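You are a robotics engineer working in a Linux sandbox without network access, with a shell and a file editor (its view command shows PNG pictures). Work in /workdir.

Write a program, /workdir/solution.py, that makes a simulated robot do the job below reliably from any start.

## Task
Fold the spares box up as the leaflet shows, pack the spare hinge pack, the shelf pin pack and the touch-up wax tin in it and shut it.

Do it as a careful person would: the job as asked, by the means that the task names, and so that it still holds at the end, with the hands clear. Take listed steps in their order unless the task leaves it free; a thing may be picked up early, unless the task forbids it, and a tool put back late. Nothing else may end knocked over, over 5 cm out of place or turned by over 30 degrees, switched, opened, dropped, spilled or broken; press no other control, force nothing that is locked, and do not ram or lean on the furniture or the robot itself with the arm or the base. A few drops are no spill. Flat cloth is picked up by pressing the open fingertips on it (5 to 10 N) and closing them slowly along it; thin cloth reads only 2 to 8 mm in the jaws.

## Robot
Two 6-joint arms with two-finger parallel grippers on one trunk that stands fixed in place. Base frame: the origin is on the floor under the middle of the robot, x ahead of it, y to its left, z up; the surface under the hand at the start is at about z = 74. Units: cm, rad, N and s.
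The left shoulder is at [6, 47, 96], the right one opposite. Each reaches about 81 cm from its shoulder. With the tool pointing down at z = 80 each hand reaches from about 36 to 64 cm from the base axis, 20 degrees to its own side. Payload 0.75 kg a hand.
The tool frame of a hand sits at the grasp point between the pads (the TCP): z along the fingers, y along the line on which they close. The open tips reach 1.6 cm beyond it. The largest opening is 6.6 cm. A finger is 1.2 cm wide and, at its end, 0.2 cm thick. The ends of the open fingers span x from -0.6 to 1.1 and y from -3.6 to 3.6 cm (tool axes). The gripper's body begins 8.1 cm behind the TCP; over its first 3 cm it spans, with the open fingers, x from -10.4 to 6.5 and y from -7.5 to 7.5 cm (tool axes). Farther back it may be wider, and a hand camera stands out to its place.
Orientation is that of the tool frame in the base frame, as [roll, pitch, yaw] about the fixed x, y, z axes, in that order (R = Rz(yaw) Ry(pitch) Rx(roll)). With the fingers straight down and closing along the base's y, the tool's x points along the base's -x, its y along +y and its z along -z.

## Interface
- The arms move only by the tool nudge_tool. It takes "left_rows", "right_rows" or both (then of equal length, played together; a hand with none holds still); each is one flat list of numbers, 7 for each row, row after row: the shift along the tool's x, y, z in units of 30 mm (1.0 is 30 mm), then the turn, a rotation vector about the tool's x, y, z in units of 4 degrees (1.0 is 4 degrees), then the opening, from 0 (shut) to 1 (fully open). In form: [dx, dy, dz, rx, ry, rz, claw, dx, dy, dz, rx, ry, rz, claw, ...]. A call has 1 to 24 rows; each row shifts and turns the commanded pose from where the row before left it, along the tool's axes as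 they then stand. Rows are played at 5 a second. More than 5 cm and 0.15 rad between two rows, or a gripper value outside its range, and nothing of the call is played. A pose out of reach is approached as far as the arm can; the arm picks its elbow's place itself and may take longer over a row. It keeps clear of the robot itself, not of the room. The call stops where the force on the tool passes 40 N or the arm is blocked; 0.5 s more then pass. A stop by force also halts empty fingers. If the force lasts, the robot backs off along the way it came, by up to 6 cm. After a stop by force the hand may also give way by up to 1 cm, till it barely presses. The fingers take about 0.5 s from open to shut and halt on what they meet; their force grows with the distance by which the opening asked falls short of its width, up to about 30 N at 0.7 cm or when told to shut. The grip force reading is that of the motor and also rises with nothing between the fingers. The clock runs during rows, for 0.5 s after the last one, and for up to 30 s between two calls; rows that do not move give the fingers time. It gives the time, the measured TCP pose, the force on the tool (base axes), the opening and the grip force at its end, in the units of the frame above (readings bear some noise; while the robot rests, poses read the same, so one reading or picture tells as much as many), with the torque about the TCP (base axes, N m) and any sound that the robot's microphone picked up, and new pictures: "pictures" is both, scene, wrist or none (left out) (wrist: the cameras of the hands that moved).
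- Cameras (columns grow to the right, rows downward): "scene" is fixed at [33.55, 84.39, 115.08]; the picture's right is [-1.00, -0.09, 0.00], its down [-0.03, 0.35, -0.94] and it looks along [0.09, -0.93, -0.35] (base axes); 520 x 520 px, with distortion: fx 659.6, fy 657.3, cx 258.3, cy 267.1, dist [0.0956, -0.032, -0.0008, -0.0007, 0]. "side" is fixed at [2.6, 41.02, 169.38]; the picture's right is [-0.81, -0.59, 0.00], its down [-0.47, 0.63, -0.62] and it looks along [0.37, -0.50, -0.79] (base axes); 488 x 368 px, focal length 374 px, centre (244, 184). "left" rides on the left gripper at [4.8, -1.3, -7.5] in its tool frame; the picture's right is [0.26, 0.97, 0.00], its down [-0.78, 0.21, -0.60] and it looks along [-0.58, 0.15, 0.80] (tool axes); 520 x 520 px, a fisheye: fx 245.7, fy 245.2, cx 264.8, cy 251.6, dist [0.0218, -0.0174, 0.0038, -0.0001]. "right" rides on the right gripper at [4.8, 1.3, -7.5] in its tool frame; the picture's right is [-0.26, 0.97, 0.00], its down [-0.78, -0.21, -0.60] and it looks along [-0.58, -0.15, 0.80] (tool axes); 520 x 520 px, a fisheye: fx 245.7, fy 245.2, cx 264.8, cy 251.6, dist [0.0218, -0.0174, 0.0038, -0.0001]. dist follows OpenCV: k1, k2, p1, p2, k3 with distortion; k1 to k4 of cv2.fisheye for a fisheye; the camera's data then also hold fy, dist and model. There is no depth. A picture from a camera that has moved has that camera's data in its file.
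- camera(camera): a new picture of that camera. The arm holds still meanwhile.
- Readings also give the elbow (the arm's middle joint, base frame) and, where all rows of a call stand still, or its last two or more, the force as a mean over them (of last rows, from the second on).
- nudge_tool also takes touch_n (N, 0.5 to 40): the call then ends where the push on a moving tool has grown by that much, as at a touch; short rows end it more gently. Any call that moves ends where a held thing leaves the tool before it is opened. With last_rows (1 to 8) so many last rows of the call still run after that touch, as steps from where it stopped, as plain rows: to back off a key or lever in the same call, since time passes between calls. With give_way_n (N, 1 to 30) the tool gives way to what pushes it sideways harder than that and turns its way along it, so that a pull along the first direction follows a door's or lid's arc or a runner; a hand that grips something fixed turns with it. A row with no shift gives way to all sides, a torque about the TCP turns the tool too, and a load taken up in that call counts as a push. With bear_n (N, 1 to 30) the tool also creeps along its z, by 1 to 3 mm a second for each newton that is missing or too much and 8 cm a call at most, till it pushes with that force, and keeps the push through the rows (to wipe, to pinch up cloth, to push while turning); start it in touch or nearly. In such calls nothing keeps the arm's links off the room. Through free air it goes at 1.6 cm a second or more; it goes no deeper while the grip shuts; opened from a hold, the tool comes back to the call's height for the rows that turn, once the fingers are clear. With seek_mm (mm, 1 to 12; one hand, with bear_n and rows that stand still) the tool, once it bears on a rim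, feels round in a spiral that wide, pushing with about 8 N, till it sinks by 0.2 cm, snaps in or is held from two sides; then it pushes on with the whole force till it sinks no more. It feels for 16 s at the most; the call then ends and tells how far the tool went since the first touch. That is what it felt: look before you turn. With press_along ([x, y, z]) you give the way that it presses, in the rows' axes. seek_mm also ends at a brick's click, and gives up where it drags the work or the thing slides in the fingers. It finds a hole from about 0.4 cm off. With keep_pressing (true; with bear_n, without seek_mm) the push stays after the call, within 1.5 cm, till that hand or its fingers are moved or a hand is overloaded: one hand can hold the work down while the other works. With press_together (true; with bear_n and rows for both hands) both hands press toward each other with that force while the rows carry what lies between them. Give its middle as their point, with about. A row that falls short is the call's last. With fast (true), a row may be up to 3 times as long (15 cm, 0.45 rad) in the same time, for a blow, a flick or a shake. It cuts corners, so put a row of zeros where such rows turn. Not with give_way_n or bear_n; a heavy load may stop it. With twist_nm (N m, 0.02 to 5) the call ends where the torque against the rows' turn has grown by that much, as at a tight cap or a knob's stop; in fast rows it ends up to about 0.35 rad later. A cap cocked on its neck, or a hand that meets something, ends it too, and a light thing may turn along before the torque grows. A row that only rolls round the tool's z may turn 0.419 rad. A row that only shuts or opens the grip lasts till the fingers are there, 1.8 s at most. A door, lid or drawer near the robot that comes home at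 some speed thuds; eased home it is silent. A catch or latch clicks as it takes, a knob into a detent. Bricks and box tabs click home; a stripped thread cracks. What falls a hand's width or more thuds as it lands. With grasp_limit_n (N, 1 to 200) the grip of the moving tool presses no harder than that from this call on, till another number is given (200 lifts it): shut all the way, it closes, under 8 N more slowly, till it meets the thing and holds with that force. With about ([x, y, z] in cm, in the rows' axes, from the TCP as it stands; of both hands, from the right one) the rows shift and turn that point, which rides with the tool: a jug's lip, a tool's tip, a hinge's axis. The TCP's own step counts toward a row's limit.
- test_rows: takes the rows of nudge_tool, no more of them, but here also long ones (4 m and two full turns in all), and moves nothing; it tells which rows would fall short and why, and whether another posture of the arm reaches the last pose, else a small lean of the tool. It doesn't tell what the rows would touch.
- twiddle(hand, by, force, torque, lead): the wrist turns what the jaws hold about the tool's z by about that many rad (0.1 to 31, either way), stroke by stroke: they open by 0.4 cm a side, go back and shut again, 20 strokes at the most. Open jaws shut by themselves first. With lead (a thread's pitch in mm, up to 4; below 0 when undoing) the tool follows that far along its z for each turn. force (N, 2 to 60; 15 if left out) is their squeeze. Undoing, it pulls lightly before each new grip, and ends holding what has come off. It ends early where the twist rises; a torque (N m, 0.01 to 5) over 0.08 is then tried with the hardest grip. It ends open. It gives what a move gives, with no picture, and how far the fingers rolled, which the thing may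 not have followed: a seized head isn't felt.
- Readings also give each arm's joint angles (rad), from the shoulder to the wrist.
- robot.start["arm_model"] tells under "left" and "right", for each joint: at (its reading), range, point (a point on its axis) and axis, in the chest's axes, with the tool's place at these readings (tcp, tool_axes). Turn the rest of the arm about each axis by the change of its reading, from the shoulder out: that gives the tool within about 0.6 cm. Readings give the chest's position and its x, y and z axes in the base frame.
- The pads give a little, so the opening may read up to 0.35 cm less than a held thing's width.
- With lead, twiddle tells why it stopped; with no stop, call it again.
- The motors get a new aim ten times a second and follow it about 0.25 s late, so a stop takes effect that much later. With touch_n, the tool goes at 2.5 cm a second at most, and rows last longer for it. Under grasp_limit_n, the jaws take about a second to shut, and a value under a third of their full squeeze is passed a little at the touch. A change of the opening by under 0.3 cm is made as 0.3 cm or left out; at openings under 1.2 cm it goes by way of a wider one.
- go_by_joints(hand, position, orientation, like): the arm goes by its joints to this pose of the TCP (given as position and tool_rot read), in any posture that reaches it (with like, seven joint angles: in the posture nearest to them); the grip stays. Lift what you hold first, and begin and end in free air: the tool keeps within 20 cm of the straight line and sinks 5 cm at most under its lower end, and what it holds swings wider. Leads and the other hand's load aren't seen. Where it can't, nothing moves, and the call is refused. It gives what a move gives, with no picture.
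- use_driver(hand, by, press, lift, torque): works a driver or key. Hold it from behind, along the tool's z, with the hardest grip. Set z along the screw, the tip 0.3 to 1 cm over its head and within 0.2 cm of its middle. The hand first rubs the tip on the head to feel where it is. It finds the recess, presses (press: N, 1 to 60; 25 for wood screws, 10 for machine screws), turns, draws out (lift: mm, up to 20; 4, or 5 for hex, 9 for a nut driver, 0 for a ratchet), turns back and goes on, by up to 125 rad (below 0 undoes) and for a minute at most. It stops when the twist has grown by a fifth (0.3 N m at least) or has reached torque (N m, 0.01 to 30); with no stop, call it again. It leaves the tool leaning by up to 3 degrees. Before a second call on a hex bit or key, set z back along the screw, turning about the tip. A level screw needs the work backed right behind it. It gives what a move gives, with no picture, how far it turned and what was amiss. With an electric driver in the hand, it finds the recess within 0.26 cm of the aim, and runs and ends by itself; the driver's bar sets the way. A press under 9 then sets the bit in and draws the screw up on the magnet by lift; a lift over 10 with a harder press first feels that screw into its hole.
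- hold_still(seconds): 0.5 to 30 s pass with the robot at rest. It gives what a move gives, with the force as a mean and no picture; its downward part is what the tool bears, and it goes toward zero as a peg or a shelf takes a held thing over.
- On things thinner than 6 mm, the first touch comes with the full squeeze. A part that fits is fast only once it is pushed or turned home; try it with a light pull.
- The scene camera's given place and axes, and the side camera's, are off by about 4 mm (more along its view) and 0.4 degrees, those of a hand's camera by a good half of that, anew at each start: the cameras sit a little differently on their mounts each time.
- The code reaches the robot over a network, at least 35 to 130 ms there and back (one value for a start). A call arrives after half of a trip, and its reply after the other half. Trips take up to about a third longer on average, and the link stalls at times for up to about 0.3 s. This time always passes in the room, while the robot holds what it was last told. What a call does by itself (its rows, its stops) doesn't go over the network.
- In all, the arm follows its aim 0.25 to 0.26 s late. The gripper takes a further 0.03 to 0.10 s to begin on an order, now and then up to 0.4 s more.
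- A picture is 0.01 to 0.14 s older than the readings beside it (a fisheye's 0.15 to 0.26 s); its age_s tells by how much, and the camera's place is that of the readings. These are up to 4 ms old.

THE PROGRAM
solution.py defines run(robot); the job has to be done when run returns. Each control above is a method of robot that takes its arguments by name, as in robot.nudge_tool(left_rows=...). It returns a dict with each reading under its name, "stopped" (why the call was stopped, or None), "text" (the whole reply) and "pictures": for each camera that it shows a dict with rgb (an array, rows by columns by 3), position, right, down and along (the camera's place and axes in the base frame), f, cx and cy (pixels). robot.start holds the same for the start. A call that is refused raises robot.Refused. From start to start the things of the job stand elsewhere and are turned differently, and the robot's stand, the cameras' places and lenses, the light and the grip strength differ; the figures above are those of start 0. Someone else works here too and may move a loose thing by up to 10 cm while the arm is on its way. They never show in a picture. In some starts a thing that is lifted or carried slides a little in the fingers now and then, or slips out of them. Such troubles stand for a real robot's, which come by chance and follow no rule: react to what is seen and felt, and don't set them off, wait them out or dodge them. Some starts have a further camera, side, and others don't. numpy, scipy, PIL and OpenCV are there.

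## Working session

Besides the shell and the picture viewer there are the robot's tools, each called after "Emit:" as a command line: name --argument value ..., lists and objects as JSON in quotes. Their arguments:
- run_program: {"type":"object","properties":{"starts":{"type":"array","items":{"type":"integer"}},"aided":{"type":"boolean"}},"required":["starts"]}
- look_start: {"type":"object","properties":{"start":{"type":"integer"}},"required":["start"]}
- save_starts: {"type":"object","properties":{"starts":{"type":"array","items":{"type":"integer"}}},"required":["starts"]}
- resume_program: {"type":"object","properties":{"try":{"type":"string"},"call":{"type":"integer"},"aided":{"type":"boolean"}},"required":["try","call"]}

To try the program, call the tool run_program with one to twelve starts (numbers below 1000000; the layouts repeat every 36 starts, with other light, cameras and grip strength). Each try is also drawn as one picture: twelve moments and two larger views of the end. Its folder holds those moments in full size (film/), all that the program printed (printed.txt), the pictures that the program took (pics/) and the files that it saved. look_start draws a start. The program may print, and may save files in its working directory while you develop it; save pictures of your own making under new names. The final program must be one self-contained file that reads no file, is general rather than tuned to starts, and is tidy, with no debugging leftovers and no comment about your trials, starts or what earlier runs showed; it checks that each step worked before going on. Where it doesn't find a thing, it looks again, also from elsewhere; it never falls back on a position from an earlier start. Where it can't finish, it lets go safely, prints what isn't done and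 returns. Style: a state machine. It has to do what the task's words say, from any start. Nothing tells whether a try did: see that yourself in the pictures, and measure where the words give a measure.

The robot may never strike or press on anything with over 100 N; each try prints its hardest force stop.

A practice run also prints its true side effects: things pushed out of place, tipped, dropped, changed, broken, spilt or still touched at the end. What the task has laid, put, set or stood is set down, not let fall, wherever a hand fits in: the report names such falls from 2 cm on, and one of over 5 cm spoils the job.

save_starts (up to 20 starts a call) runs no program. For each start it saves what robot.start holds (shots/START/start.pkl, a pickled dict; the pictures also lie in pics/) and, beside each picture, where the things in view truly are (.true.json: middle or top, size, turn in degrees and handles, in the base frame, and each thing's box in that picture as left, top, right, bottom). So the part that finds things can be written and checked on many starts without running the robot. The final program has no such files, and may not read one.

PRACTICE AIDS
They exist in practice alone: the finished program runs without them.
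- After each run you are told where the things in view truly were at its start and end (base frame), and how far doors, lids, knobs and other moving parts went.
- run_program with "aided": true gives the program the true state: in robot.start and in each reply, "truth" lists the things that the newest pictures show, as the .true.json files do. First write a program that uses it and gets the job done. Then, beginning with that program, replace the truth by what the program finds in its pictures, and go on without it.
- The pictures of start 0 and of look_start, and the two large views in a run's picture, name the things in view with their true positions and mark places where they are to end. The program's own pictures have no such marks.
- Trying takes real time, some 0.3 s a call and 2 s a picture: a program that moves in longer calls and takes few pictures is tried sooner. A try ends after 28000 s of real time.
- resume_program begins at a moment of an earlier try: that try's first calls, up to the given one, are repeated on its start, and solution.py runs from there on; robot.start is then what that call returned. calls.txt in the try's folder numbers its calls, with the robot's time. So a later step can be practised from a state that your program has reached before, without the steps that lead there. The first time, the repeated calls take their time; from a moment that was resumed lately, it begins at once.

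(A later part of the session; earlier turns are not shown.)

Emit:
run_program --starts '[156,157,158,159,160,161,162,163,164,165,166,167]' --aided true

```text
start 156: the program ran to its end; ended at 1833 s after 848 calls; force stops 1, the hardest at 40 N; side effects: none; picture: runs/125_start156/film.png
truly, at the start (base frame, cm): spares box middle [36.3, -12.0, 74.1], turned 1.0 degrees; spare hinge pack middle [52.5, -31.2, 75.2], turned 58.0 degrees; spares box inside top [36.3, -11.8, 74.3], turned 1.0 degrees; shelf pin pack middle [34.6, -37.8, 75.1], turned -33.0 degrees; touch-up wax tin middle [53.0, 34.8, 75.2], turned -87.0 degrees; spares box back wall middle [36.1, -0.6, 74.1], turned to -0.0 degrees (shut 90.0, open 0.0); spares box inner wall middle [36.7, -29.2, 74.1], turned to -0.0 degrees (shut 90.0, open 0.0); spares box lid middle [35.8, 10.1, 74.1], turned to 0.0 degrees (shut 90.0, open 0.0); spares box right front ear middle [48.9, -22.9, 74.1], turned to -0.0 degrees (shut 90.0, open 0.0); spares box wall top middle [36.7, -26.3, 74.1], turned to -0.0 degrees (shut 90.0, open 0.0); spares box left back ear middle [23.8, -1.0, 74.1], turned to 0.0 degrees (shut 90.0, open 0.0); spares box left lid wing middle [24.6, 10.2, 74.1], turned to 0.0 degrees (shut 90.0, open 0.0); spares box front wall middle [36.6, -23.3, 74.1], turned to -0.0 degrees (shut 90.0, open 0.0); spares box right back ear middle [48.4, -0.4, 74.1], turned to 0.0 degrees (shut 90.0, open 0.0); spares box right lid wing middle [47.1, 10.7, 74.1], turned to 0.0 degrees (shut 90.0, open 0.0); spares box lid flap middle [35.6, 20.5, 74.1], turned to 0.0 degrees (shut 90.0, open 0.0)
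truly, at the end (base frame, cm): spares box middle [38.9, -7.3, 74.1], turned -5.0 degrees; spare hinge pack middle [42.4, -7.7, 75.5], turned 85.0 degrees; spares box inside top [38.9, -7.1, 74.3], turned -5.0 degrees; shelf pin pack middle [34.8, -10.2, 75.4], turned 85.0 degrees; touch-up wax tin middle [35.1, -3.4, 75.5], turned -168.0 degrees; spares box wall top middle [38.2, -15.6, 79.5], turned to 82.8 degrees (shut 90.0, open 0.0); spares box left front ear middle [31.5, -15.1, 76.8], turned to 89.6 degrees (shut 90.0, open 0.0); spares box front wall middle [38.2, -16.0, 76.8], turned to 89.5 degrees (shut 90.0, open 0.0); spares box inner wall middle [38.2, -15.3, 76.9], turned to 96.5 degrees (shut 90.0, open 0.0); spares box lid flap middle [38.3, -14.8, 76.7], turned to 85.5 degrees (shut 90.0, open 0.0); spares box right front ear middle [44.9, -16.2, 76.8], turned to 89.6 degrees (shut 90.0, open 0.0); spares box left side middle [29.2, -6.5, 76.8], turned to 89.7 degrees (shut 90.0, open 0.0); spares box lid middle [38.9, -6.6, 79.2], turned to 94.1 degrees (shut 90.0, open 0.0); spares box left lid wing middle [29.8, -6.1, 77.1], turned to 93.0 degrees (shut 90.0, open 0.0); spares box right side middle [48.5, -8.1, 76.8], turned to 89.6 degrees (shut 90.0, open 0.0); spares box right lid wing middle [48.0, -7.6, 77.1], turned to 91.0 degrees (shut 90.0, open 0.0)
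truly, parts that move: spares box back wall turns from 90 (shut) to 0 (open) degrees: -0 at the start, -0.7 to 90.5 on the way, 87.7 at the end; spares box inner wall turns from 90 (shut) to 0 (open) degrees: -0 at the start, -0 to 107.3 on the way, 96.5 at the end; spares box lid turns from 90 (shut) to 0 (open) degrees: 0 at the start, -1.7 to 94.1 on the way, 94.1 at the end; spares box right front ear turns from 90 (shut) to 0 (open) degrees: -0 at the start, -27.9 to 148.2 on the way, 89.6 at the end; spares box wall top turns from 90 (shut) to 0 (open) degrees: -0 at the start, -1.1 to 108.9 on the way, 82.8 at the end; spares box left back ear turns from 90 (shut) to 0 (open) degrees: 0 at the start, -58.7 to 145.9 on the way, 89.5 at the end; spares box left lid wing turns from 90 (shut) to 0 (open) degrees: 0 at the start, 0 to 156.5 on the way, 93 at the end; spares box front wall turns from 90 (shut) to 0 (open) degrees: -0 at the start, -0.2 to 90.5 on the way, 89.5 at the end
sides: stopped in row 10 (right hand): the force on the tool passed its limit at 40 N (the readings are from after the stop); the commanded pose is now the measured one
END 848 125 gap -1

start 157: the program ran to its end; ended at 1851 s after 788 calls; force stops 4, the hardest at 50 N; side effects: none; picture: runs/125_start157/film.png
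truly, at the start (base frame, cm): spares box middle [43.3, -8.9, 74.1], turned 15.0 degrees; spare hinge pack middle [54.2, -34.3, 75.2], turned 38.0 degrees; spares box inside top [43.2, -8.7, 74.3], turned 15.0 degrees; shelf pin pack middle [30.1, -32.1, 75.1], turned 115.0 degrees; touch-up wax tin middle [41.2, 35.4, 75.2], turned 143.0 degrees; spares box lid middle [37.5, 12.5, 74.1], turned to 0.0 degrees (shut 90.0, open 0.0); spares box back wall middle [40.3, 2.1, 74.1], turned to -0.0 degrees (shut 90.0, open 0.0); spares box left lid wing middle [26.6, 9.9, 74.1], turned to 0.0 degrees (shut 90.0, open 0.0); spares box left back ear middle [28.5, -1.2, 74.1], turned to 0.0 degrees (shut 90.0, open 0.0); spares box lid flap middle [34.8, 22.5, 74.1], turned to 0.0 degrees (shut 90.0, open 0.0); spares box right lid wing middle [48.3, 15.7, 74.1], turned to 0.0 degrees (shut 90.0, open 0.0); spares box right back ear middle [52.2, 5.2, 74.1], turned to 0.0 degrees (shut 90.0, open 0.0); spares box left side middle [31.4, -12.1, 74.1], turned to 0.0 degrees (shut 90.0, open 0.0); spares box left front ear middle [34.3, -23.0, 74.1], turned to -0.0 degrees (shut 90.0, open 0.0); spares box right side middle [55.2, -5.7, 74.1], turned to 0.0 degrees (shut 90.0, open 0.0); spares box inner wall middle [47.8, -25.5, 74.1], turned to -0.0 degrees (shut 90.0, open 0.0)
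truly, at the end (base frame, cm): spares box middle [41.0, -4.7, 74.1], turned 6.0 degrees; spare hinge pack middle [54.2, -34.3, 75.2], turned 38.0 degrees; spares box inside top [41.0, -4.6, 74.3], turned 6.0 degrees; shelf pin pack middle [30.1, -32.1, 75.1], turned 115.0 degrees; touch-up wax tin middle [41.2, 35.4, 75.2], turned 143.0 degrees; spares box lid flap middle [37.6, 27.6, 74.1], turned to 0.0 degrees (shut 90.0, open 0.0); spares box wall top middle [42.4, -17.7, 77.7], turned to 37.5 degrees (shut 90.0, open 0.0); spares box inner wall middle [42.1, -15.4, 79.2], turned to 78.4 degrees (shut 90.0, open 0.0); spares box left lid wing middle [27.5, 16.4, 74.2], turned to 0.1 degrees (shut 90.0, open 0.0); spares box lid middle [38.7, 17.3, 74.2], turned to -0.0 degrees (shut 90.0, open 0.0); spares box left front ear middle [35.3, -13.9, 76.8], turned to 87.0 degrees (shut 90.0, open 0.0); spares box front wall middle [42.2, -15.5, 75.8], turned to 36.9 degrees (shut 90.0, open 0.0); spares box right lid wing middle [49.9, 18.8, 74.2], turned to 0.0 degrees (shut 90.0, open 0.0); spares box right front ear middle [48.7, -12.5, 76.9], turned to 86.5 degrees (shut 90.0, open 0.0); spares box left side middle [31.5, -5.7, 76.8], turned to 90.7 degrees (shut 90.0, open 0.0); spares box back wall middle [39.8, 6.5, 74.2], turned to 0.0 degrees (shut 90.0, open 0.0)
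truly, parts that move: spares box lid turns from 90 (shut) to 0 (open) degrees: 0 at the start, -0.2 to 0.1 on the way, -0 at the end; spares box back wall turns from 90 (shut) to 0 (open) degrees: -0 at the start, -0.3 to 0.8 on the way, 0 at the end; spares box left lid wing turns from 90 (shut) to 0 (open) degrees: 0 at the start, 0 to 0.1 on the way, 0.1 at the end; spares box left back ear turns from 90 (shut) to 0 (open) degrees: 0 at the start, -54.6 to 143.7 on the way, 85 at the end; spares box lid flap turns from 90 (shut) to 0 (open) degrees: 0 at the start, 0 to 0 on the way, 0 at the end; spares box right lid wing turns from 90 (shut) to 0 (open) degrees: 0 at the start, 0 to 0.1 on the way, 0 at the end; spares box right back ear turns from 90 (shut) to 0 (open) degrees: 0 at the start, -27.9 to 145.6 on the way, 86.2 at the end; spares box left side turns from 90 (shut) to 0 (open) degrees: 0 at the start, 0 to 153.6 on the way, 90.7 at the end
front_wall: the inner wall hasn't come down
front_wall: stopped in row 6 (right hand): the force on the tool passed its limit at 46 N (the readings are from after the stop); the commanded pose is now the measured one
front_wall: stopped in row 6 (right hand): the force on the tool passed its limit at 41 N (the readings are from after the stop); the commanded pose is now the measured one
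front_wall: stopped in row 6 (right hand): the force on the tool passed its limit at 50 N (the readings are from after the stop); the commanded pose is now the measured one
front_wall: can't make out the front wall
front_wall: stopped in row 12 (right hand): the force on the tool passed its limit at 47 N (the readings are from after the stop); the commanded pose is now the measured one
Not done: front wall, back wall, lid flaps, pack, lift lid, shut, tuck, check
END 788 125 gap 180

start 158: the program ran to its end; ended at 2199 s after 961 calls; force stops 0; side effects: none; picture: runs/125_start158/film.png
truly, at the start (base frame, cm): spares box middle [29.4, -15.1, 74.1], turned -12.0 degrees; spare hinge pack middle [31.3, -45.2, 75.2], turned -39.0 degrees; spares box inside top [29.4, -14.9, 74.3], turned -12.0 degrees; shelf pin pack middle [44.6, -35.2, 75.1], turned -19.0 degrees; touch-up wax tin middle [28.0, 33.7, 75.2], turned -158.0 degrees; spares box back wall middle [31.7, -4.0, 74.1], turned to -0.0 degrees (shut 90.0, open 0.0); spares box left back ear middle [19.6, -1.6, 74.1], turned to 0.0 degrees (shut 90.0, open 0.0); spares box lid middle [33.9, 6.6, 74.1], turned to 0.0 degrees (shut 90.0, open 0.0); spares box left side middle [17.3, -12.6, 74.1], turned to 0.0 degrees (shut 90.0, open 0.0); spares box left lid wing middle [22.9, 9.2, 74.1], turned to 0.0 degrees (shut 90.0, open 0.0); spares box right back ear middle [43.7, -6.6, 74.1], turned to 0.0 degrees (shut 90.0, open 0.0); spares box right lid wing middle [45.0, 4.6, 74.1], turned to 0.0 degrees (shut 90.0, open 0.0); spares box right side middle [41.5, -17.6, 74.1], turned to 0.0 degrees (shut 90.0, open 0.0); spares box lid flap middle [36.0, 16.7, 74.1], turned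 to 0.0 degrees (shut 90.0, open 0.0); spares box front wall middle [27.1, -26.2, 74.1], turned to -0.0 degrees (shut 90.0, open 0.0); spares box left front ear middle [15.1, -23.6, 74.1], turned to -0.0 degrees (shut 90.0, open 0.0)
truly, at the end (base frame, cm): spares box middle [38.5, -8.6, 74.1], turned -4.0 degrees; spare hinge pack middle [41.9, -8.4, 75.5], turned 87.0 degrees; spares box inside top [38.5, -8.4, 74.3], turned -4.0 degrees; shelf pin pack middle [34.4, -11.5, 75.4], turned 87.0 degrees; touch-up wax tin middle [35.2, -4.4, 75.5], turned 117.0 degrees; spares box wall top middle [37.9, -16.9, 79.5], turned to 83.8 degrees (shut 90.0, open 0.0); spares box left front ear middle [31.2, -16.4, 76.8], turned to 89.6 degrees (shut 90.0, open 0.0); spares box front wall middle [37.9, -17.2, 76.8], turned to 89.5 degrees (shut 90.0, open 0.0); spares box inner wall middle [37.9, -16.5, 76.9], turned to 95.4 degrees (shut 90.0, open 0.0); spares box lid flap middle [37.9, -16.1, 76.8], turned to 86.1 degrees (shut 90.0, open 0.0); spares box lid middle [38.5, -7.9, 79.2], turned to 93.7 degrees (shut 90.0, open 0.0); spares box left side middle [28.8, -7.9, 76.8], turned to 89.5 degrees (shut 90.0, open 0.0); spares box left lid wing middle [29.3, -7.5, 77.2], turned to 90.5 degrees (shut 90.0, open 0.0); spares box right lid wing middle [47.7, -8.8, 77.2], turned to 90.4 degrees (shut 90.0, open 0.0); spares box right side middle [48.1, -9.3, 76.8], turned to 89.7 degrees (shut 90.0, open 0.0)
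truly, parts that move: spares box back wall turns from 90 (shut) to 0 (open) degrees: -0 at the start, -0.2 to 90.5 on the way, 87.7 at the end; spares box left back ear turns from 90 (shut) to 0 (open) degrees: 0 at the start, -52 to 139.9 on the way, 89.5 at the end; spares box lid turns from 90 (shut) to 0 (open) degrees: 0 at the start, -1.6 to 93.7 on the way, 93.7 at the end; spares box left side turns from 90 (shut) to 0 (open) degrees: 0 at the start, 0 to 152.8 on the way, 89.5 at the end; spares box left lid wing turns from 90 (shut) to 0 (open) degrees: 0 at the start, 0 to 152.2 on the way, 90.5 at the end; spares box right back ear turns from 90 (shut) to 0 (open) degrees: 0 at the start, -67.9 to 155.1 on the way, 89.5 at the end; spares box right lid wing turns from 90 (shut) to 0 (open) degrees: 0 at the start, 0 to 152.5 on the way, 90.4 at the end; spares box right side turns from 90 (shut) to 0 (open) degrees: 0 at the start, 0 to 157.7 on the way, 89.7 at the end
lid_flaps: no free way for the right hand to [41. 13. 83.]
tuck: can't make out the lid
END 961 143 gap -1

start 159: the program ran to its end; ended at 2081 s after 939 calls; force stops 0; side effects: none; picture: runs/125_start159/film.png
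truly, at the start (base frame, cm): spares box middle [41.2, -15.9, 74.1], turned 25.0 degrees; spare hinge pack middle [54.2, -40.2, 75.2], turned -63.0 degrees; spares box inside top [41.1, -15.7, 74.3], turned 25.0 degrees; shelf pin pack middle [30.0, -42.4, 75.1], turned 71.0 degrees; touch-up wax tin middle [48.4, 27.4, 75.2], turned 35.0 degrees; spares box lid middle [32.0, 4.2, 74.1], turned to 0.0 degrees (shut 90.0, open 0.0); spares box back wall middle [36.5, -5.6, 74.1], turned to -0.0 degrees (shut 90.0, open 0.0); spares box right lid wing middle [42.1, 9.2, 74.1], turned to 0.0 degrees (shut 90.0, open 0.0); spares box right back ear middle [47.7, -0.5, 74.1], turned to 0.0 degrees (shut 90.0, open 0.0); spares box left lid wing middle [21.6, -0.1, 74.1], turned to 0.0 degrees (shut 90.0, open 0.0); spares box left back ear middle [25.3, -10.8, 74.1], turned to 0.0 degrees (shut 90.0, open 0.0); spares box lid flap middle [27.6, 13.6, 74.1], turned to 0.0 degrees (shut 90.0, open 0.0); spares box right side middle [52.4, -10.7, 74.1], turned to 0.0 degrees (shut 90.0, open 0.0); spares box left side middle [30.0, -21.0, 74.1], turned to 0.0 degrees (shut 90.0, open 0.0); spares box inner wall middle [48.4, -31.6, 74.1], turned to -0.0 degrees (shut 90.0, open 0.0); spares box wall top middle [47.2, -28.9, 74.1], turned to -0.0 degrees (shut 90.0, open 0.0)
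truly, at the end (base frame, cm): spares box middle [37.5, -5.9, 74.1], turned 4.0 degrees; spare hinge pack middle [41.1, -5.6, 75.5], turned 94.0 degrees; spares box inside top [37.5, -5.7, 74.3], turned 4.0 degrees; shelf pin pack middle [34.0, -9.2, 75.4], turned 94.0 degrees; touch-up wax tin middle [33.4, -2.7, 75.5], turned -70.0 degrees; spares box wall top middle [38.1, -14.2, 79.5], turned to 82.8 degrees (shut 90.0, open 0.0); spares box left front ear middle [31.4, -14.7, 76.8], turned to 89.6 degrees (shut 90.0, open 0.0); spares box front wall middle [38.1, -14.6, 76.8], turned to 89.5 degrees (shut 90.0, open 0.0); spares box inner wall middle [38.1, -13.9, 76.9], turned to 96.4 degrees (shut 90.0, open 0.0); spares box lid flap middle [38.0, -13.4, 76.9], turned to 86.3 degrees (shut 90.0, open 0.0); spares box right front ear middle [44.8, -13.8, 76.8], turned to 89.6 degrees (shut 90.0, open 0.0); spares box left side middle [27.9, -6.6, 76.8], turned to 89.6 degrees (shut 90.0, open 0.0); spares box left lid wing middle [28.4, -6.1, 77.2], turned to 92.5 degrees (shut 90.0, open 0.0); spares box lid middle [37.5, -5.2, 79.3], turned to 93.5 degrees (shut 90.0, open 0.0); spares box back wall middle [36.9, 2.8, 76.8], turned to 87.7 degrees (shut 90.0, open 0.0); spares box right lid wing middle [46.6, -4.9, 77.2], turned to 90.6 degrees (shut 90.0, open 0.0)
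truly, parts that move: spares box lid turns from 90 (shut) to 0 (open) degrees: 0 at the start, -1.5 to 93.5 on the way, 93.5 at the end; spares box back wall turns from 90 (shut) to 0 (open) degrees: -0 at the start, -0.2 to 90.5 on the way, 87.7 at the end; spares box right lid wing turns from 90 (shut) to 0 (open) degrees: 0 at the start, 0 to 153.1 on the way, 90.6 at the end; spares box right back ear turns from 90 (shut) to 0 (open) degrees: 0 at the start, -35 to 141.3 on the way, 89.6 at the end; spares box left lid wing turns from 90 (shut) to 0 (open) degrees: 0 at the start, 0 to 155.9 on the way, 92.5 at the end; spares box left back ear turns from 90 (shut) to 0 (open) degrees: 0 at the start, -50.2 to 150.7 on the way, 89.5 at the end; spares box lid flap turns from 90 (shut) to 0 (open) degrees: 0 at the start, -12.1 to 123.6 on the way, 86.3 at the end; spares box right side turns from 90 (shut) to 0 (open) degrees: 0 at the start, 0 to 148.5 on the way, 89.5 at the end
END 939 137 gap 0

start 160: the program ran to its end; ended at 2050 s after 944 calls; force stops 0; side effects: none; picture: runs/125_start160/film.png
truly, at the start (base frame, cm): spares box middle [37.0, -13.6, 74.1], turned -10.0 degrees; spare hinge pack middle [35.1, -39.8, 75.2], turned 116.0 degrees; spares box inside top [37.0, -13.4, 74.3], turned -10.0 degrees; shelf pin pack middle [52.8, -31.7, 75.1], turned 153.0 degrees; touch-up wax tin middle [32.9, 26.7, 75.2], turned -63.0 degrees; spares box back wall middle [39.0, -2.4, 74.1], turned to -0.0 degrees (shut 90.0, open 0.0); spares box lid middle [41.0, 8.2, 74.1], turned to 0.0 degrees (shut 90.0, open 0.0); spares box left back ear middle [26.9, -0.3, 74.1], turned to 0.0 degrees (shut 90.0, open 0.0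); spares box inner wall middle [33.9, -30.5, 74.1], turned to -0.0 degrees (shut 90.0, open 0.0); spares box left lid wing middle [30.0, 10.6, 74.1], turned to 0.0 degrees (shut 90.0, open 0.0); spares box wall top middle [34.4, -27.7, 74.1], turned to -0.0 degrees (shut 90.0, open 0.0); spares box front wall middle [35.0, -24.7, 74.1], turned to -0.0 degrees (shut 90.0, open 0.0); spares box left front ear middle [22.9, -22.4, 74.1], turned to -0.0 degrees (shut 90.0, open 0.0); spares box left side middle [24.9, -11.3, 74.1], turned to 0.0 degrees (shut 90.0, open 0.0); spares box lid flap middle [42.9, 18.4, 74.1], turned to 0.0 degrees (shut 90.0, open 0.0); spares box right lid wing middle [52.1, 6.5, 74.1], turned to 0.0 degrees (shut 90.0, open 0.0)
truly, at the end (base frame, cm): spares box middle [38.3, -7.4, 74.1], turned -4.0 degrees; spare hinge pack middle [41.6, -7.5, 75.5], turned -94.0 degrees; spares box inside top [38.3, -7.2, 74.3], turned -4.0 degrees; shelf pin pack middle [34.1, -10.7, 75.4], turned -93.0 degrees; touch-up wax tin middle [34.6, -3.6, 75.5], turned -164.0 degrees; spares box wall top middle [37.7, -15.7, 79.5], turned to 82.3 degrees (shut 90.0, open 0.0); spares box left front ear middle [31.0, -15.3, 76.8], turned to 89.6 degrees (shut 90.0, open 0.0); spares box front wall middle [37.7, -16.0, 76.8], turned to 89.5 degrees (shut 90.0, open 0.0); spares box inner wall middle [37.8, -15.3, 76.9], turned to 96.9 degrees (shut 90.0, open 0.0); spares box lid flap middle [37.8, -14.9, 76.6], turned to 85.4 degrees (shut 90.0, open 0.0); spares box right front ear middle [44.5, -16.1, 76.8], turned to 89.6 degrees (shut 90.0, open 0.0); spares box lid middle [38.3, -6.7, 79.1], turned to 94.5 degrees (shut 90.0, open 0.0); spares box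 left side middle [28.6, -6.8, 76.8], turned to 89.6 degrees (shut 90.0, open 0.0); spares box left lid wing middle [29.1, -6.4, 77.0], turned to 90.3 degrees (shut 90.0, open 0.0); spares box right side middle [47.9, -8.0, 76.8], turned to 89.7 degrees (shut 90.0, open 0.0); spares box right lid wing middle [47.5, -7.5, 77.0], turned to 90.4 degrees (shut 90.0, open 0.0)
truly, parts that move: spares box back wall turns from 90 (shut) to 0 (open) degrees: -0 at the start, -0.4 to 90.5 on the way, 87.8 at the end; spares box lid turns from 90 (shut) to 0 (open) degrees: 0 at the start, -2.2 to 94.5 on the way, 94.5 at the end; spares box left back ear turns from 90 (shut) to 0 (open) degrees: 0 at the start, -69.4 to 142 on the way, 89.5 at the end; spares box inner wall turns from 90 (shut) to 0 (open) degrees: -0 at the start, -0 to 109.2 on the way, 96.9 at the end; spares box left lid wing turns from 90 (shut) to 0 (open) degrees: 0 at the start, 0 to 152.1 on the way, 90.3 at the end; spares box wall top turns from 90 (shut) to 0 (open) degrees: -0 at the start, -1.8 to 104.2 on the way, 82.3 at the end; spares box front wall turns from 90 (shut) to 0 (open) degrees: -0 at the start, -0.4 to 90.1 on the way, 89.5 at the end; spares box left front ear turns from 90 (shut) to 0 (open) degrees: -0 at the start, -69.4 to 145.8 on the way, 89.6 at the end
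pack: stopped in row 8 (right hand): the held thing left the tool; the commanded pose is now the measured one
END 944 141 gap -0

start 161: the program ran to its end; ended at 2011 s after 928 calls; force stops 0; side effects: none; picture: runs/125_start161/film.png
truly, at the start (base frame, cm): spares box middle [41.3, -3.6, 74.1], turned -9.0 degrees; spare hinge pack middle [61.0, -34.5, 75.2], turned -5.0 degrees; spares box inside top [41.3, -3.5, 74.3], turned -9.0 degrees; shelf pin pack middle [45.0, -40.3, 75.1], turned -68.0 degrees; touch-up wax tin middle [36.6, 37.4, 75.2], turned -105.0 degrees; spares box inner wall middle [38.5, -20.7, 74.1], turned to -0.0 degrees (shut 90.0, open 0.0); spares box wall top middle [39.0, -17.8, 74.1], turned to -0.0 degrees (shut 90.0, open 0.0); spares box left back ear middle [30.9, 9.4, 74.1], turned to 0.0 degrees (shut 90.0, open 0.0); spares box front wall middle [39.5, -14.8, 74.1], turned to -0.0 degrees (shut 90.0, open 0.0); spares box back wall middle [43.1, 7.5, 74.1], turned to -0.0 degrees (shut 90.0, open 0.0); spares box left side middle [29.1, -1.7, 74.1], turned to 0.0 degrees (shut 90.0, open 0.0); spares box left front ear middle [27.4, -12.8, 74.1], turned to -0.0 degrees (shut 90.0, open 0.0); spares box left lid wing middle [33.7, 20.3, 74.1], turned to 0.0 degrees (shut 90.0, open 0.0); spares box right front ear middle [51.6, -16.7, 74.1], turned to -0.0 degrees (shut 90.0, open 0.0); spares box lid middle [44.8, 18.2, 74.1], turned to 0.0 degrees (shut 90.0, open 0.0); spares box right back ear middle [55.2, 5.5, 74.1], turned to 0.0 degrees (shut 90.0, open 0.0)
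truly, at the end (base frame, cm): spares box middle [38.8, -4.4, 74.1], turned 0.0 degrees; spare hinge pack middle [42.4, -4.5, 75.5], turned 91.0 degrees; spares box inside top [38.8, -4.3, 74.3], turned 0.0 degrees; shelf pin pack middle [34.9, -7.9, 75.4], turned 90.0 degrees; touch-up wax tin middle [34.8, -0.6, 75.5], turned -166.0 degrees; spares box wall top middle [38.9, -12.8, 79.5], turned to 84.7 degrees (shut 90.0, open 0.0); spares box left front ear middle [32.1, -12.8, 76.8], turned to 89.6 degrees (shut 90.0, open 0.0); spares box front wall middle [38.9, -13.1, 76.8], turned to 89.5 degrees (shut 90.0, open 0.0); spares box inner wall middle [38.9, -12.4, 76.9], turned to 94.5 degrees (shut 90.0, open 0.0); spares box lid flap middle [38.9, -11.9, 76.8], turned to 86.0 degrees (shut 90.0, open 0.0); spares box right front ear middle [45.6, -12.7, 76.8], turned to 89.6 degrees (shut 90.0, open 0.0); spares box left side middle [29.2, -4.5, 76.8], turned to 89.9 degrees (shut 90.0, open 0.0); spares box left lid wing middle [29.7, -4.0, 77.2], turned to 93.3 degrees (shut 90.0, open 0.0); spares box lid middle [38.8, -3.7, 79.2], turned to 93.8 degrees (shut 90.0, open 0.0); spares box left back ear middle [32.1, 3.9, 76.8], turned to 89.5 degrees (shut 90.0, open 0.0); spares box back wall middle [38.8, 4.3, 76.8], turned to 87.7 degrees (shut 90.0, open 0.0)
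truly, parts that move: spares box inner wall turns from 90 (shut) to 0 (open) degrees: -0 at the start, -0 to 108.5 on the way, 94.5 at the end; spares box wall top turns from 90 (shut) to 0 (open) degrees: -0 at the start, -0 to 108.1 on the way, 84.7 at the end; spares box left back ear turns from 90 (shut) to 0 (open) degrees: 0 at the start, -69 to 146.9 on the way, 89.5 at the end; spares box front wall turns from 90 (shut) to 0 (open) degrees: -0 at the start, -3.7 to 90.5 on the way, 89.5 at the end; spares box back wall turns from 90 (shut) to 0 (open) degrees: -0 at the start, -0.6 to 90.5 on the way, 87.7 at the end; spares box left side turns from 90 (shut) to 0 (open) degrees: 0 at the start, 0 to 158 on the way, 89.9 at the end; spares box left front ear turns from 90 (shut) to 0 (open) degrees: -0 at the start, -69.1 to 143.4 on the way, 89.6 at the end; spares box left lid wing turns from 90 (shut) to 0 (open) degrees: 0 at the start, 0 to 156.8 on the way, 93.3 at the end
END 928 139 gap 0

start 162: the program ran to its end; ended at 1964 s after 871 calls; force stops 0; side effects: none; picture: runs/125_start162/film.png
truly, at the start (base frame, cm): spares box middle [36.7, -9.2, 74.1], turned 9.0 degrees; spare hinge pack middle [49.9, -36.2, 75.2], turned -118.0 degrees; spares box inside top [36.6, -9.0, 74.3], turned 9.0 degrees; shelf pin pack middle [30.2, -35.1, 75.1], turned 154.0 degrees; touch-up wax tin middle [39.2, 42.9, 75.2], turned -127.0 degrees; spares box inner wall middle [39.3, -26.2, 74.1], turned to -0.0 degrees (shut 90.0, open 0.0); spares box wall top middle [38.8, -23.3, 74.1], turned to -0.0 degrees (shut 90.0, open 0.0); spares box front wall middle [38.4, -20.4, 74.1], turned to -0.0 degrees (shut 90.0, open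 0.0); spares box left front ear middle [26.2, -22.1, 74.1], turned to -0.0 degrees (shut 90.0, open 0.0); spares box right front ear middle [50.5, -18.5, 74.1], turned to -0.0 degrees (shut 90.0, open 0.0); spares box left side middle [24.5, -11.0, 74.1], turned to 0.0 degrees (shut 90.0, open 0.0); spares box back wall middle [35.0, 2.0, 74.1], turned to -0.0 degrees (shut 90.0, open 0.0); spares box left back ear middle [22.8, 0.1, 74.1], turned to 0.0 degrees (shut 90.0, open 0.0); spares box left lid wing middle [22.2, 11.4, 74.1], turned to 0.0 degrees (shut 90.0, open 0.0); spares box lid middle [33.4, 12.7, 74.1], turned to 0.0 degrees (shut 90.0, open 0.0); spares box right side middle [48.9, -7.3, 74.1], turned to 0.0 degrees (shut 90.0, open 0.0)
truly, at the end (base frame, cm): spares box middle [39.7, -6.8, 74.1], turned -6.0 degrees; spare hinge pack middle [43.2, -7.1, 75.5], turned -96.0 degrees; spares box inside top [39.7, -6.7, 74.3], turned -6.0 degrees; shelf pin pack middle [35.6, -9.7, 75.4], turned -96.0 degrees; touch-up wax tin middle [36.4, -2.7, 75.5], turned 132.0 degrees; spares box wall top middle [38.8, -15.1, 79.5], turned to 82.7 degrees (shut 90.0, open 0.0); spares box left front ear middle [32.1, -14.4, 76.8], turned to 89.6 degrees (shut 90.0, open 0.0); spares box front wall middle [38.8, -15.5, 76.8], turned to 89.5 degrees (shut 90.0, open 0.0); spares box inner wall middle [38.9, -14.8, 76.9], turned to 96.5 degrees (shut 90.0, open 0.0); spares box lid flap middle [38.9, -14.3, 76.7], turned to 85.7 degrees (shut 90.0, open 0.0); spares box right front ear middle [45.5, -15.9, 76.8], turned to 89.6 degrees (shut 90.0, open 0.0); spares box lid middle [39.8, -6.1, 79.2], turned to 94.1 degrees (shut 90.0, open 0.0); spares box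 left side middle [30.1, -5.8, 76.8], turned to 89.6 degrees (shut 90.0, open 0.0); spares box left lid wing middle [30.8, -5.4, 77.1], turned to 93.7 degrees (shut 90.0, open 0.0); spares box right lid wing middle [48.8, -7.4, 77.1], turned to 94.2 degrees (shut 90.0, open 0.0); spares box right side middle [49.3, -7.9, 76.8], turned to 89.6 degrees (shut 90.0, open 0.0)
truly, parts that move: spares box inner wall turns from 90 (shut) to 0 (open) degrees: -0 at the start, -0 to 109.5 on the way, 96.5 at the end; spares box wall top turns from 90 (shut) to 0 (open) degrees: -0 at the start, -0 to 108 on the way, 82.7 at the end; spares box front wall turns from 90 (shut) to 0 (open) degrees: -0 at the start, -0.3 to 90.5 on the way, 89.5 at the end; spares box left front ear turns from 90 (shut) to 0 (open) degrees: -0 at the start, -42 to 142 on the way, 89.6 at the end; spares box right front ear turns from 90 (shut) to 0 (open) degrees: -0 at the start, -27.9 to 151.2 on the way, 89.6 at the end; spares box left side turns from 90 (shut) to 0 (open) degrees: 0 at the start, 0 to 150.1 on the way, 89.6 at the end; spares box back wall turns from 90 (shut) to 0 (open) degrees: -0 at the start, -0.7 to 90.5 on the way, 87.7 at the end; spares box left back ear turns from 90 (shut) to 0 (open) degrees: 0 at the start, -42 to 142.6 on the way, 89.6 at the end
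END 871 128 gap -2

start 163: the program ran to its end; ended at 2102 s after 958 calls; force stops 1, the hardest at 40 N; side effects: none; picture: runs/125_start163/film.png
truly, at the start (base frame, cm): spares box middle [40.7, -16.9, 74.1], turned -8.0 degrees; spare hinge pack middle [59.2, -48.0, 75.2], turned -142.0 degrees; spares box inside top [40.8, -16.8, 74.3], turned -8.0 degrees; shelf pin pack middle [63.5, -34.4, 75.1], turned -111.0 degrees; touch-up wax tin middle [38.8, 38.4, 75.2], turned -74.0 degrees; spares box left back ear middle [30.1, -4.1, 74.1], turned to 0.0 degrees (shut 90.0, open 0.0); spares box left lid wing middle [32.7, 6.9, 74.1], turned to 0.0 degrees (shut 90.0, open 0.0); spares box back wall middle [42.3, -5.7, 74.1], turned to -0.0 degrees (shut 90.0, open 0.0); spares box left side middle [28.5, -15.2, 74.1], turned to 0.0 degrees (shut 90.0, open 0.0); spares box lid middle [43.8, 5.0, 74.1], turned to 0.0 degrees (shut 90.0, open 0.0); spares box lid flap middle [45.3, 15.2, 74.1], turned to 0.0 degrees (shut 90.0, open 0.0); spares box inner wall middle [38.3, -34.0, 74.1], turned to -0.0 degrees (shut 90.0, open 0.0); spares box wall top middle [38.7, -31.1, 74.1], turned to -0.0 degrees (shut 90.0, open 0.0); spares box front wall middle [39.2, -28.2, 74.1], turned to -0.0 degrees (shut 90.0, open 0.0); spares box right lid wing middle [55.0, 3.7, 74.1], turned to 0.0 degrees (shut 90.0, open 0.0); spares box left front ear middle [27.0, -26.4, 74.1], turned to -0.0 degrees (shut 90.0, open 0.0)
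truly, at the end (base frame, cm): spares box middle [38.6, -4.5, 74.1], turned 1.0 degrees; spare hinge pack middle [42.2, -4.4, 75.5], turned -90.0 degrees; spares box inside top [38.6, -4.3, 74.3], turned 1.0 degrees; shelf pin pack middle [34.5, -8.0, 75.4], turned -90.0 degrees; touch-up wax tin middle [34.7, -0.9, 75.5], turned -141.0 degrees; spares box wall top middle [38.6, -12.8, 79.5], turned to 83.0 degrees (shut 90.0, open 0.0); spares box left front ear middle [31.9, -12.9, 76.8], turned to 89.6 degrees (shut 90.0, open 0.0); spares box front wall middle [38.6, -13.1, 76.8], turned to 89.5 degrees (shut 90.0, open 0.0); spares box inner wall middle [38.6, -12.4, 76.9], turned to 96.2 degrees (shut 90.0, open 0.0); spares box lid flap middle [38.6, -12.0, 76.7], turned to 85.8 degrees (shut 90.0, open 0.0); spares box right front ear middle [45.4, -12.7, 76.8], turned to 89.6 degrees (shut 90.0, open 0.0); spares box left side middle [28.9, -4.5, 76.8], turned to 89.6 degrees (shut 90.0, open 0.0); spares box left lid wing middle [29.4, -4.1, 77.1], turned to 92.6 degrees (shut 90.0, open 0.0); spares box lid middle [38.5, -3.8, 79.2], turned to 94.0 degrees (shut 90.0, open 0.0); spares box left back ear middle [31.7, 3.8, 76.8], turned to 89.5 degrees (shut 90.0, open 0.0); spares box back wall middle [38.5, 4.3, 76.8], turned to 87.8 degrees (shut 90.0, open 0.0)
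truly, parts that move: spares box left back ear turns from 90 (shut) to 0 (open) degrees: 0 at the start, -66.5 to 143.1 on the way, 89.5 at the end; spares box left lid wing turns from 90 (shut) to 0 (open) degrees: 0 at the start, 0 to 155.5 on the way, 92.6 at the end; spares box back wall turns from 90 (shut) to 0 (open) degrees: -0 at the start, -0.4 to 90.5 on the way, 87.8 at the end; spares box left side turns from 90 (shut) to 0 (open) degrees: 0 at the start, 0 to 157.2 on the way, 89.6 at the end; spares box lid turns from 90 (shut) to 0 (open) degrees: 0 at the start, -1.6 to 94 on the way, 94 at the end; spares box lid flap turns from 90 (shut) to 0 (open) degrees: 0 at the start, -12.4 to 124.4 on the way, 85.8 at the end; spares box inner wall turns from 90 (shut) to 0 (open) degrees: -0 at the start, -0 to 109.5 on the way, 96.2 at the end; spares box wall top turns from 90 (shut) to 0 (open) degrees: -0 at the start, -0 to 109.2 on the way, 83 at the end
back_wall: stopped in row 1 (right hand): the force on the tool passed its limit at 40 N (the readings are from after the stop); the commanded pose is now the measured one
END 958 140 gap -3

start 164: the program ran to its end; ended at 2052 s after 958 calls; force stops 0; side effects: none; picture: runs/125_start164/film.png
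truly, at the start (base frame, cm): spares box middle [45.5, -0.9, 74.1], turned -179.0 degrees; spare hinge pack middle [74.0, -42.7, 75.2], turned 28.0 degrees; spares box inside top [45.5, -1.1, 74.3], turned -179.0 degrees; shelf pin pack middle [33.3, -40.6, 75.1], turned 68.0 degrees; touch-up wax tin middle [40.3, 36.6, 75.2], turned -94.0 degrees; spares box right front ear middle [32.9, 10.0, 74.1], turned to -0.0 degrees (shut 90.0, open 0.0); spares box right side middle [33.2, -1.3, 74.1], turned to 0.0 degrees (shut 90.0, open 0.0); spares box front wall middle [45.2, 10.4, 74.1], turned to -0.0 degrees (shut 90.0, open 0.0); spares box wall top middle [45.2, 13.4, 74.1], turned to -0.0 degrees (shut 90.0, open 0.0); spares box inner wall middle [45.1, 16.3, 74.1], turned to -0.0 degrees (shut 90.0, open 0.0); spares box right lid wing middle [34.9, -23.7, 74.1], turned to 0.0 degrees (shut 90.0, open 0.0); spares box lid middle [46.1, -23.1, 74.1], turned to 0.0 degrees (shut 90.0, open 0.0); spares box lid flap middle [46.4, -33.4, 74.1], turned to 0.0 degrees (shut 90.0, open 0.0); spares box right back ear middle [33.5, -12.5, 74.1], turned to 0.0 degrees (shut 90.0, open 0.0); spares box left front ear middle [57.5, 10.6, 74.1], turned to -0.0 degrees (shut 90.0, open 0.0); spares box back wall middle [45.8, -12.3, 74.1], turned to -0.0 degrees (shut 90.0, open 0.0)
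truly, at the end (base frame, cm): spares box middle [34.5, 1.3, 74.1], turned 176.0 degrees; spare hinge pack middle [38.2, 1.2, 75.5], turned 86.0 degrees; spares box inside top [34.4, 1.2, 74.3], turned 176.0 degrees; shelf pin pack middle [31.1, 5.0, 75.4], turned 86.0 degrees; touch-up wax tin middle [30.5, -1.9, 75.5], turned 175.0 degrees; spares box wall top middle [35.0, 9.7, 79.5], turned to 82.4 degrees (shut 90.0, open 0.0); spares box right front ear middle [28.3, 10.1, 76.8], turned to 89.6 degrees (shut 90.0, open 0.0); spares box front wall middle [35.1, 10.0, 76.8], turned to 89.5 degrees (shut 90.0, open 0.0); spares box inner wall middle [35.0, 9.3, 76.9], turned to 96.7 degrees (shut 90.0, open 0.0); spares box lid flap middle [35.0, 8.8, 76.9], turned to 86.5 degrees (shut 90.0, open 0.0); spares box back wall middle [33.8, -7.4, 76.8], turned to 87.7 degrees (shut 90.0, open 0.0); spares box left front ear middle [41.8, 9.2, 76.8], turned to 89.6 degrees (shut 90.0, open 0.0); spares box right back ear middle [27.2, -6.5, 76.8], turned to 89.5 degrees (shut 90.0, open 0.0); spares box left back ear middle [40.6, -7.5, 76.8], turned to 89.5 degrees (shut 90.0, open 0.0); spares box right side middle [24.8, 2.0, 76.8], turned to 89.5 degrees (shut 90.0, open 0.0); spares box lid middle [34.4, 0.6, 79.3], turned to 93.3 degrees (shut 90.0, open 0.0)
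truly, parts that move: spares box right front ear turns from 90 (shut) to 0 (open) degrees: -0 at the start, -56.2 to 140.8 on the way, 89.6 at the end; spares box right side turns from 90 (shut) to 0 (open) degrees: 0 at the start, 0 to 154 on the way, 89.5 at the end; spares box front wall turns from 90 (shut) to 0 (open) degrees: -0 at the start, -0.2 to 90.5 on the way, 89.5 at the end; spares box wall top turns from 90 (shut) to 0 (open) degrees: -0 at the start, -0.8 to 105.6 on the way, 82.4 at the end; spares box inner wall turns from 90 (shut) to 0 (open) degrees: -0 at the start, -0 to 109.6 on the way, 96.7 at the end; spares box right lid wing turns from 90 (shut) to 0 (open) degrees: 0 at the start, 0 to 156.5 on the way, 93.2 at the end; spares box lid turns from 90 (shut) to 0 (open) degrees: 0 at the start, -1.7 to 93.3 on the way, 93.3 at the end; spares box lid flap turns from 90 (shut) to 0 (open) degrees: 0 at the start, -13.3 to 126.5 on the way, 86.5 at the end
END 958 142 gap -1

start 165: the program ran to its end; ended at 2131 s after 984 calls; force stops 0; side effects: none; picture: runs/125_start165/film.png
truly, at the start (base frame, cm): spares box middle [43.3, -15.3, 74.1], turned 0.0 degrees; spare hinge pack middle [41.5, -50.3, 75.2], turned -21.0 degrees; spares box inside top [43.3, -15.1, 74.3], turned 0.0 degrees; shelf pin pack middle [64.9, -24.6, 75.1], turned -37.0 degrees; touch-up wax tin middle [32.6, 30.1, 75.2], turned -53.0 degrees; spares box inner wall middle [43.3, -32.6, 74.1], turned to -0.0 degrees (shut 90.0, open 0.0); spares box wall top middle [43.3, -29.6, 74.1], turned to -0.0 degrees (shut 90.0, open 0.0); spares box left lid wing middle [32.1, 7.2, 74.1], turned to 0.0 degrees (shut 90.0, open 0.0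); spares box front wall middle [43.3, -26.6, 74.1], turned to -0.0 degrees (shut 90.0, open 0.0); spares box left back ear middle [31.0, -4.0, 74.1], turned to 0.0 degrees (shut 90.0, open 0.0); spares box lid middle [43.3, 6.8, 74.1], turned to 0.0 degrees (shut 90.0, open 0.0); spares box back wall middle [43.3, -4.0, 74.1], turned to -0.0 degrees (shut 90.0, open 0.0); spares box left front ear middle [31.0, -26.6, 74.1], turned to -0.0 degrees (shut 90.0, open 0.0); spares box right front ear middle [55.6, -26.6, 74.1], turned to -0.0 degrees (shut 90.0, open 0.0); spares box lid flap middle [43.3, 17.2, 74.1], turned to 0.0 degrees (shut 90.0, open 0.0); spares box left side middle [31.0, -15.3, 74.1], turned to 0.0 degrees (shut 90.0, open 0.0)
truly, at the end (base frame, cm): spares box middle [37.5, -6.9, 74.1], turned 0.0 degrees; spare hinge pack middle [41.0, -6.9, 75.5], turned 90.0 degrees; spares box inside top [37.5, -6.8, 74.3], turned 0.0 degrees; shelf pin pack middle [33.7, -10.2, 75.4], turned 91.0 degrees; touch-up wax tin middle [33.5, -3.2, 75.5], turned -66.0 degrees; spares box wall top middle [37.4, -15.3, 79.5], turned to 84.4 degrees (shut 90.0, open 0.0); spares box left front ear middle [30.7, -15.2, 76.8], turned to 89.6 degrees (shut 90.0, open 0.0); spares box front wall middle [37.4, -15.6, 76.8], turned to 89.5 degrees (shut 90.0, open 0.0); spares box inner wall middle [37.4, -14.9, 76.9], turned to 94.7 degrees (shut 90.0, open 0.0); spares box lid flap middle [37.4, -14.5, 77.1], turned to 87.0 degrees (shut 90.0, open 0.0); spares box right front ear middle [44.2, -15.3, 76.8], turned to 89.6 degrees (shut 90.0, open 0.0); spares box lid middle [37.5, -6.2, 79.4], turned to 92.8 degrees (shut 90.0, open 0.0); spares box left side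 middle [27.8, -6.9, 76.8], turned to 89.4 degrees (shut 90.0, open 0.0); spares box left lid wing middle [28.4, -6.5, 77.3], turned to 94.1 degrees (shut 90.0, open 0.0); spares box right lid wing middle [46.6, -6.6, 77.3], turned to 93.2 degrees (shut 90.0, open 0.0); spares box right side middle [47.1, -7.0, 76.8], turned to 89.4 degrees (shut 90.0, open 0.0)
truly, parts that move: spares box inner wall turns from 90 (shut) to 0 (open) degrees: -0 at the start, -0 to 105.2 on the way, 94.7 at the end; spares box wall top turns from 90 (shut) to 0 (open) degrees: -0 at the start, -0.4 to 100.9 on the way, 84.4 at the end; spares box left lid wing turns from 90 (shut) to 0 (open) degrees: 0 at the start, 0 to 157.7 on the way, 94.1 at the end; spares box front wall turns from 90 (shut) to 0 (open) degrees: -0 at the start, -0.2 to 89.8 on the way, 89.5 at the end; spares box left back ear turns from 90 (shut) to 0 (open) degrees: 0 at the start, -45.7 to 142.3 on the way, 89.5 at the end; spares box lid turns from 90 (shut) to 0 (open) degrees: 0 at the start, -1.5 to 92.8 on the way, 92.8 at the end; spares box back wall turns from 90 (shut) to 0 (open) degrees: -0 at the start, -0.5 to 90.5 on the way, 87.7 at the end; spares box left front ear turns from 90 (shut) to 0 (open) degrees: -0 at the start, -45.7 to 140.1 on the way, 89.6 at the end
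END 984 145 gap -0

start 166: the program ran to its end; ended at 2042 s after 933 calls; force stops 0; side effects: none; picture: runs/125_start166/film.png
truly, at the start (base frame, cm): spares box middle [32.3, 0.8, 74.1], turned 7.0 degrees; spare hinge pack middle [55.3, -32.1, 75.2], turned 63.0 degrees; spares box inside top [32.3, 0.9, 74.3], turned 7.0 degrees; shelf pin pack middle [36.8, -28.2, 75.1], turned 85.0 degrees; touch-up wax tin middle [47.7, 35.8, 75.2], turned 12.0 degrees; spares box back wall middle [30.8, 12.0, 74.1], turned to -0.0 degrees (shut 90.0, open 0.0); spares box right back ear middle [43.1, 13.5, 74.1], turned to 0.0 degrees (shut 90.0, open 0.0); spares box lid middle [29.5, 22.7, 74.1], turned to 0.0 degrees (shut 90.0, open 0.0); spares box right side middle [44.5, 2.3, 74.1], turned to 0.0 degrees (shut 90.0, open 0.0); spares box left back ear middle [18.7, 10.4, 74.1], turned to 0.0 degrees (shut 90.0, open 0.0); spares box right lid wing middle [40.6, 24.5, 74.1], turned to 0.0 degrees (shut 90.0, open 0.0); spares box left side middle [20.1, -0.8, 74.1], turned to 0.0 degrees (shut 90.0, open 0.0); spares box left lid wing middle [18.3, 21.6, 74.1], turned to 0.0 degrees (shut 90.0, open 0.0); spares box inner wall middle [34.5, -16.3, 74.1], turned to -0.0 degrees (shut 90.0, open 0.0); spares box front wall middle [33.7, -10.5, 74.1], turned to -0.0 degrees (shut 90.0, open 0.0); spares box wall top middle [34.1, -13.4, 74.1], turned to -0.0 degrees (shut 90.0, open 0.0)
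truly, at the end (base frame, cm): spares box middle [38.5, -4.8, 74.1], turned 0.0 degrees; spare hinge pack middle [42.4, -4.4, 75.5], turned 90.0 degrees; spares box inside top [38.5, -4.6, 74.3], turned 0.0 degrees; shelf pin pack middle [34.6, -8.2, 75.4], turned -89.0 degrees; touch-up wax tin middle [34.8, -1.0, 75.5], turned -62.0 degrees; spares box wall top middle [38.5, -13.2, 79.5], turned to 85.0 degrees (shut 90.0, open 0.0); spares box left front ear middle [31.7, -13.1, 76.8], turned to 89.6 degrees (shut 90.0, open 0.0); spares box front wall middle [38.5, -13.5, 76.8], turned to 89.5 degrees (shut 90.0, open 0.0); spares box inner wall middle [38.5, -12.8, 76.9], turned to 94.2 degrees (shut 90.0, open 0.0); spares box lid flap middle [38.5, -12.3, 76.6], turned to 85.2 degrees (shut 90.0, open 0.0); spares box right front ear middle [45.2, -13.2, 76.8], turned to 89.6 degrees (shut 90.0, open 0.0); spares box left side middle [28.8, -4.8, 76.8], turned to 89.7 degrees (shut 90.0, open 0.0); spares box left lid wing middle [29.3, -4.3, 77.0], turned to 90.5 degrees (shut 90.0, open 0.0); spares box lid middle [38.5, -4.1, 79.1], turned to 94.6 degrees (shut 90.0, open 0.0); spares box left back ear middle [31.8, 3.6, 76.8], turned to 89.5 degrees (shut 90.0, open 0.0); spares box back wall middle [38.5, 4.0, 76.8], turned to 87.7 degrees (shut 90.0, open 0.0)
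truly, parts that move: spares box back wall turns from 90 (shut) to 0 (open) degrees: -0 at the start, -0.2 to 90.5 on the way, 87.7 at the end; spares box right back ear turns from 90 (shut) to 0 (open) degrees: 0 at the start, -27.9 to 149.6 on the way, 89.5 at the end; spares box lid turns from 90 (shut) to 0 (open) degrees: 0 at the start, -1.5 to 94.6 on the way, 94.6 at the end; spares box right side turns from 90 (shut) to 0 (open) degrees: 0 at the start, 0 to 146.9 on the way, 89.7 at the end; spares box left back ear turns from 90 (shut) to 0 (open) degrees: 0 at the start, -54 to 139.4 on the way, 89.5 at the end; spares box right lid wing turns from 90 (shut) to 0 (open) degrees: 0 at the start, 0 to 154.5 on the way, 91.3 at the end; spares box left side turns from 90 (shut) to 0 (open) degrees: 0 at the start, 0 to 153.4 on the way, 89.7 at the end; spares box left lid wing turns from 90 (shut) to 0 (open) degrees: 0 at the start, 0 to 153.1 on the way, 90.5 at the end
END 933 139 gap -2

start 167: the program ran to its end; ended at 1989 s after 927 calls; force stops 0; side effects: none; picture: runs/125_start167/film.png
truly, at the start (base frame, cm): spares box middle [34.3, -10.2, 74.1], turned -25.0 degrees; spare hinge pack middle [51.5, -36.9, 75.2], turned -121.0 degrees; spares box inside top [34.3, -10.0, 74.3], turned -25.0 degrees; shelf pin pack middle [36.0, -37.3, 75.1], turned 76.0 degrees; touch-up wax tin middle [37.8, 32.5, 75.2], turned 141.0 degrees; spares box right front ear middle [40.7, -25.6, 74.1], turned to -0.0 degrees (shut 90.0, open 0.0); spares box inner wall middle [27.0, -25.8, 74.1], turned to -0.0 degrees (shut 90.0, open 0.0); spares box wall top middle [28.2, -23.2, 74.1], turned to -0.0 degrees (shut 90.0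, open 0.0); spares box front wall middle [29.5, -20.4, 74.1], turned to -0.0 degrees (shut 90.0, open 0.0); spares box right side middle [45.4, -15.4, 74.1], turned to 0.0 degrees (shut 90.0, open 0.0); spares box left back ear middle [27.8, 5.2, 74.1], turned to 0.0 degrees (shut 90.0, open 0.0); spares box left side middle [23.1, -5.0, 74.1], turned to 0.0 degrees (shut 90.0, open 0.0); spares box back wall middle [39.0, 0.1, 74.1], turned to -0.0 degrees (shut 90.0, open 0.0); spares box left lid wing middle [33.5, 14.9, 74.1], turned to 0.0 degrees (shut 90.0, open 0.0); spares box lid middle [43.6, 9.9, 74.1], turned to 0.0 degrees (shut 90.0, open 0.0); spares box left front ear middle [18.4, -15.2, 74.1], turned to -0.0 degrees (shut 90.0, open 0.0)
truly, at the end (base frame, cm): spares box middle [39.7, -4.3, 74.1], turned 0.0 degrees; spare hinge pack middle [43.4, -4.4, 75.5], turned -90.0 degrees; spares box inside top [39.7, -4.1, 74.3], turned 0.0 degrees; shelf pin pack middle [35.8, -7.6, 75.4], turned 90.0 degrees; touch-up wax tin middle [35.8, -0.5, 75.5], turned 148.0 degrees; spares box wall top middle [39.7, -12.6, 79.5], turned to 84.4 degrees (shut 90.0, open 0.0); spares box left front ear middle [32.9, -12.6, 76.8], turned to 89.6 degrees (shut 90.0, open 0.0); spares box front wall middle [39.7, -13.0, 76.8], turned to 89.5 degrees (shut 90.0, open 0.0); spares box inner wall middle [39.7, -12.2, 76.9], turned to 94.8 degrees (shut 90.0, open 0.0); spares box lid flap middle [39.7, -11.8, 76.8], turned to 86.0 degrees (shut 90.0, open 0.0); spares box right front ear middle [46.4, -12.7, 76.8], turned to 89.6 degrees (shut 90.0, open 0.0); spares box left side middle [30.1, -4.2, 76.8], turned to 89.5 degrees (shut 90.0, open 0.0); spares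 box left back ear middle [33.0, 4.1, 76.8], turned to 89.5 degrees (shut 90.0, open 0.0); spares box left lid wing middle [30.6, -3.8, 77.2], turned to 92.6 degrees (shut 90.0, open 0.0); spares box lid middle [39.7, -3.6, 79.2], turned to 93.8 degrees (shut 90.0, open 0.0); spares box back wall middle [39.8, 4.5, 76.8], turned to 87.7 degrees (shut 90.0, open 0.0)
truly, parts that move: spares box right front ear turns from 90 (shut) to 0 (open) degrees: -0 at the start, -69.6 to 146.1 on the way, 89.6 at the end; spares box inner wall turns from 90 (shut) to 0 (open) degrees: -0 at the start, -0 to 109.6 on the way, 94.8 at the end; spares box wall top turns from 90 (shut) to 0 (open) degrees: -0 at the start, -0 to 107.8 on the way, 84.4 at the end; spares box front wall turns from 90 (shut) to 0 (open) degrees: -0 at the start, -1.7 to 90.5 on the way, 89.5 at the end; spares box right side turns from 90 (shut) to 0 (open) degrees: 0 at the start, 0 to 158.1 on the way, 89.5 at the end; spares box left back ear turns from 90 (shut) to 0 (open) degrees: 0 at the start, -47.1 to 142.9 on the way, 89.5 at the end; spares box left side turns from 90 (shut) to 0 (open) degrees: 0 at the start, 0 to 151.5 on the way, 89.5 at the end; spares box back wall turns from 90 (shut) to 0 (open) degrees: -0 at the start, -0.2 to 90.5 on the way, 87.7 at the end
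lid_flaps: can't make out the far wing
END 927 138 gap 0
```

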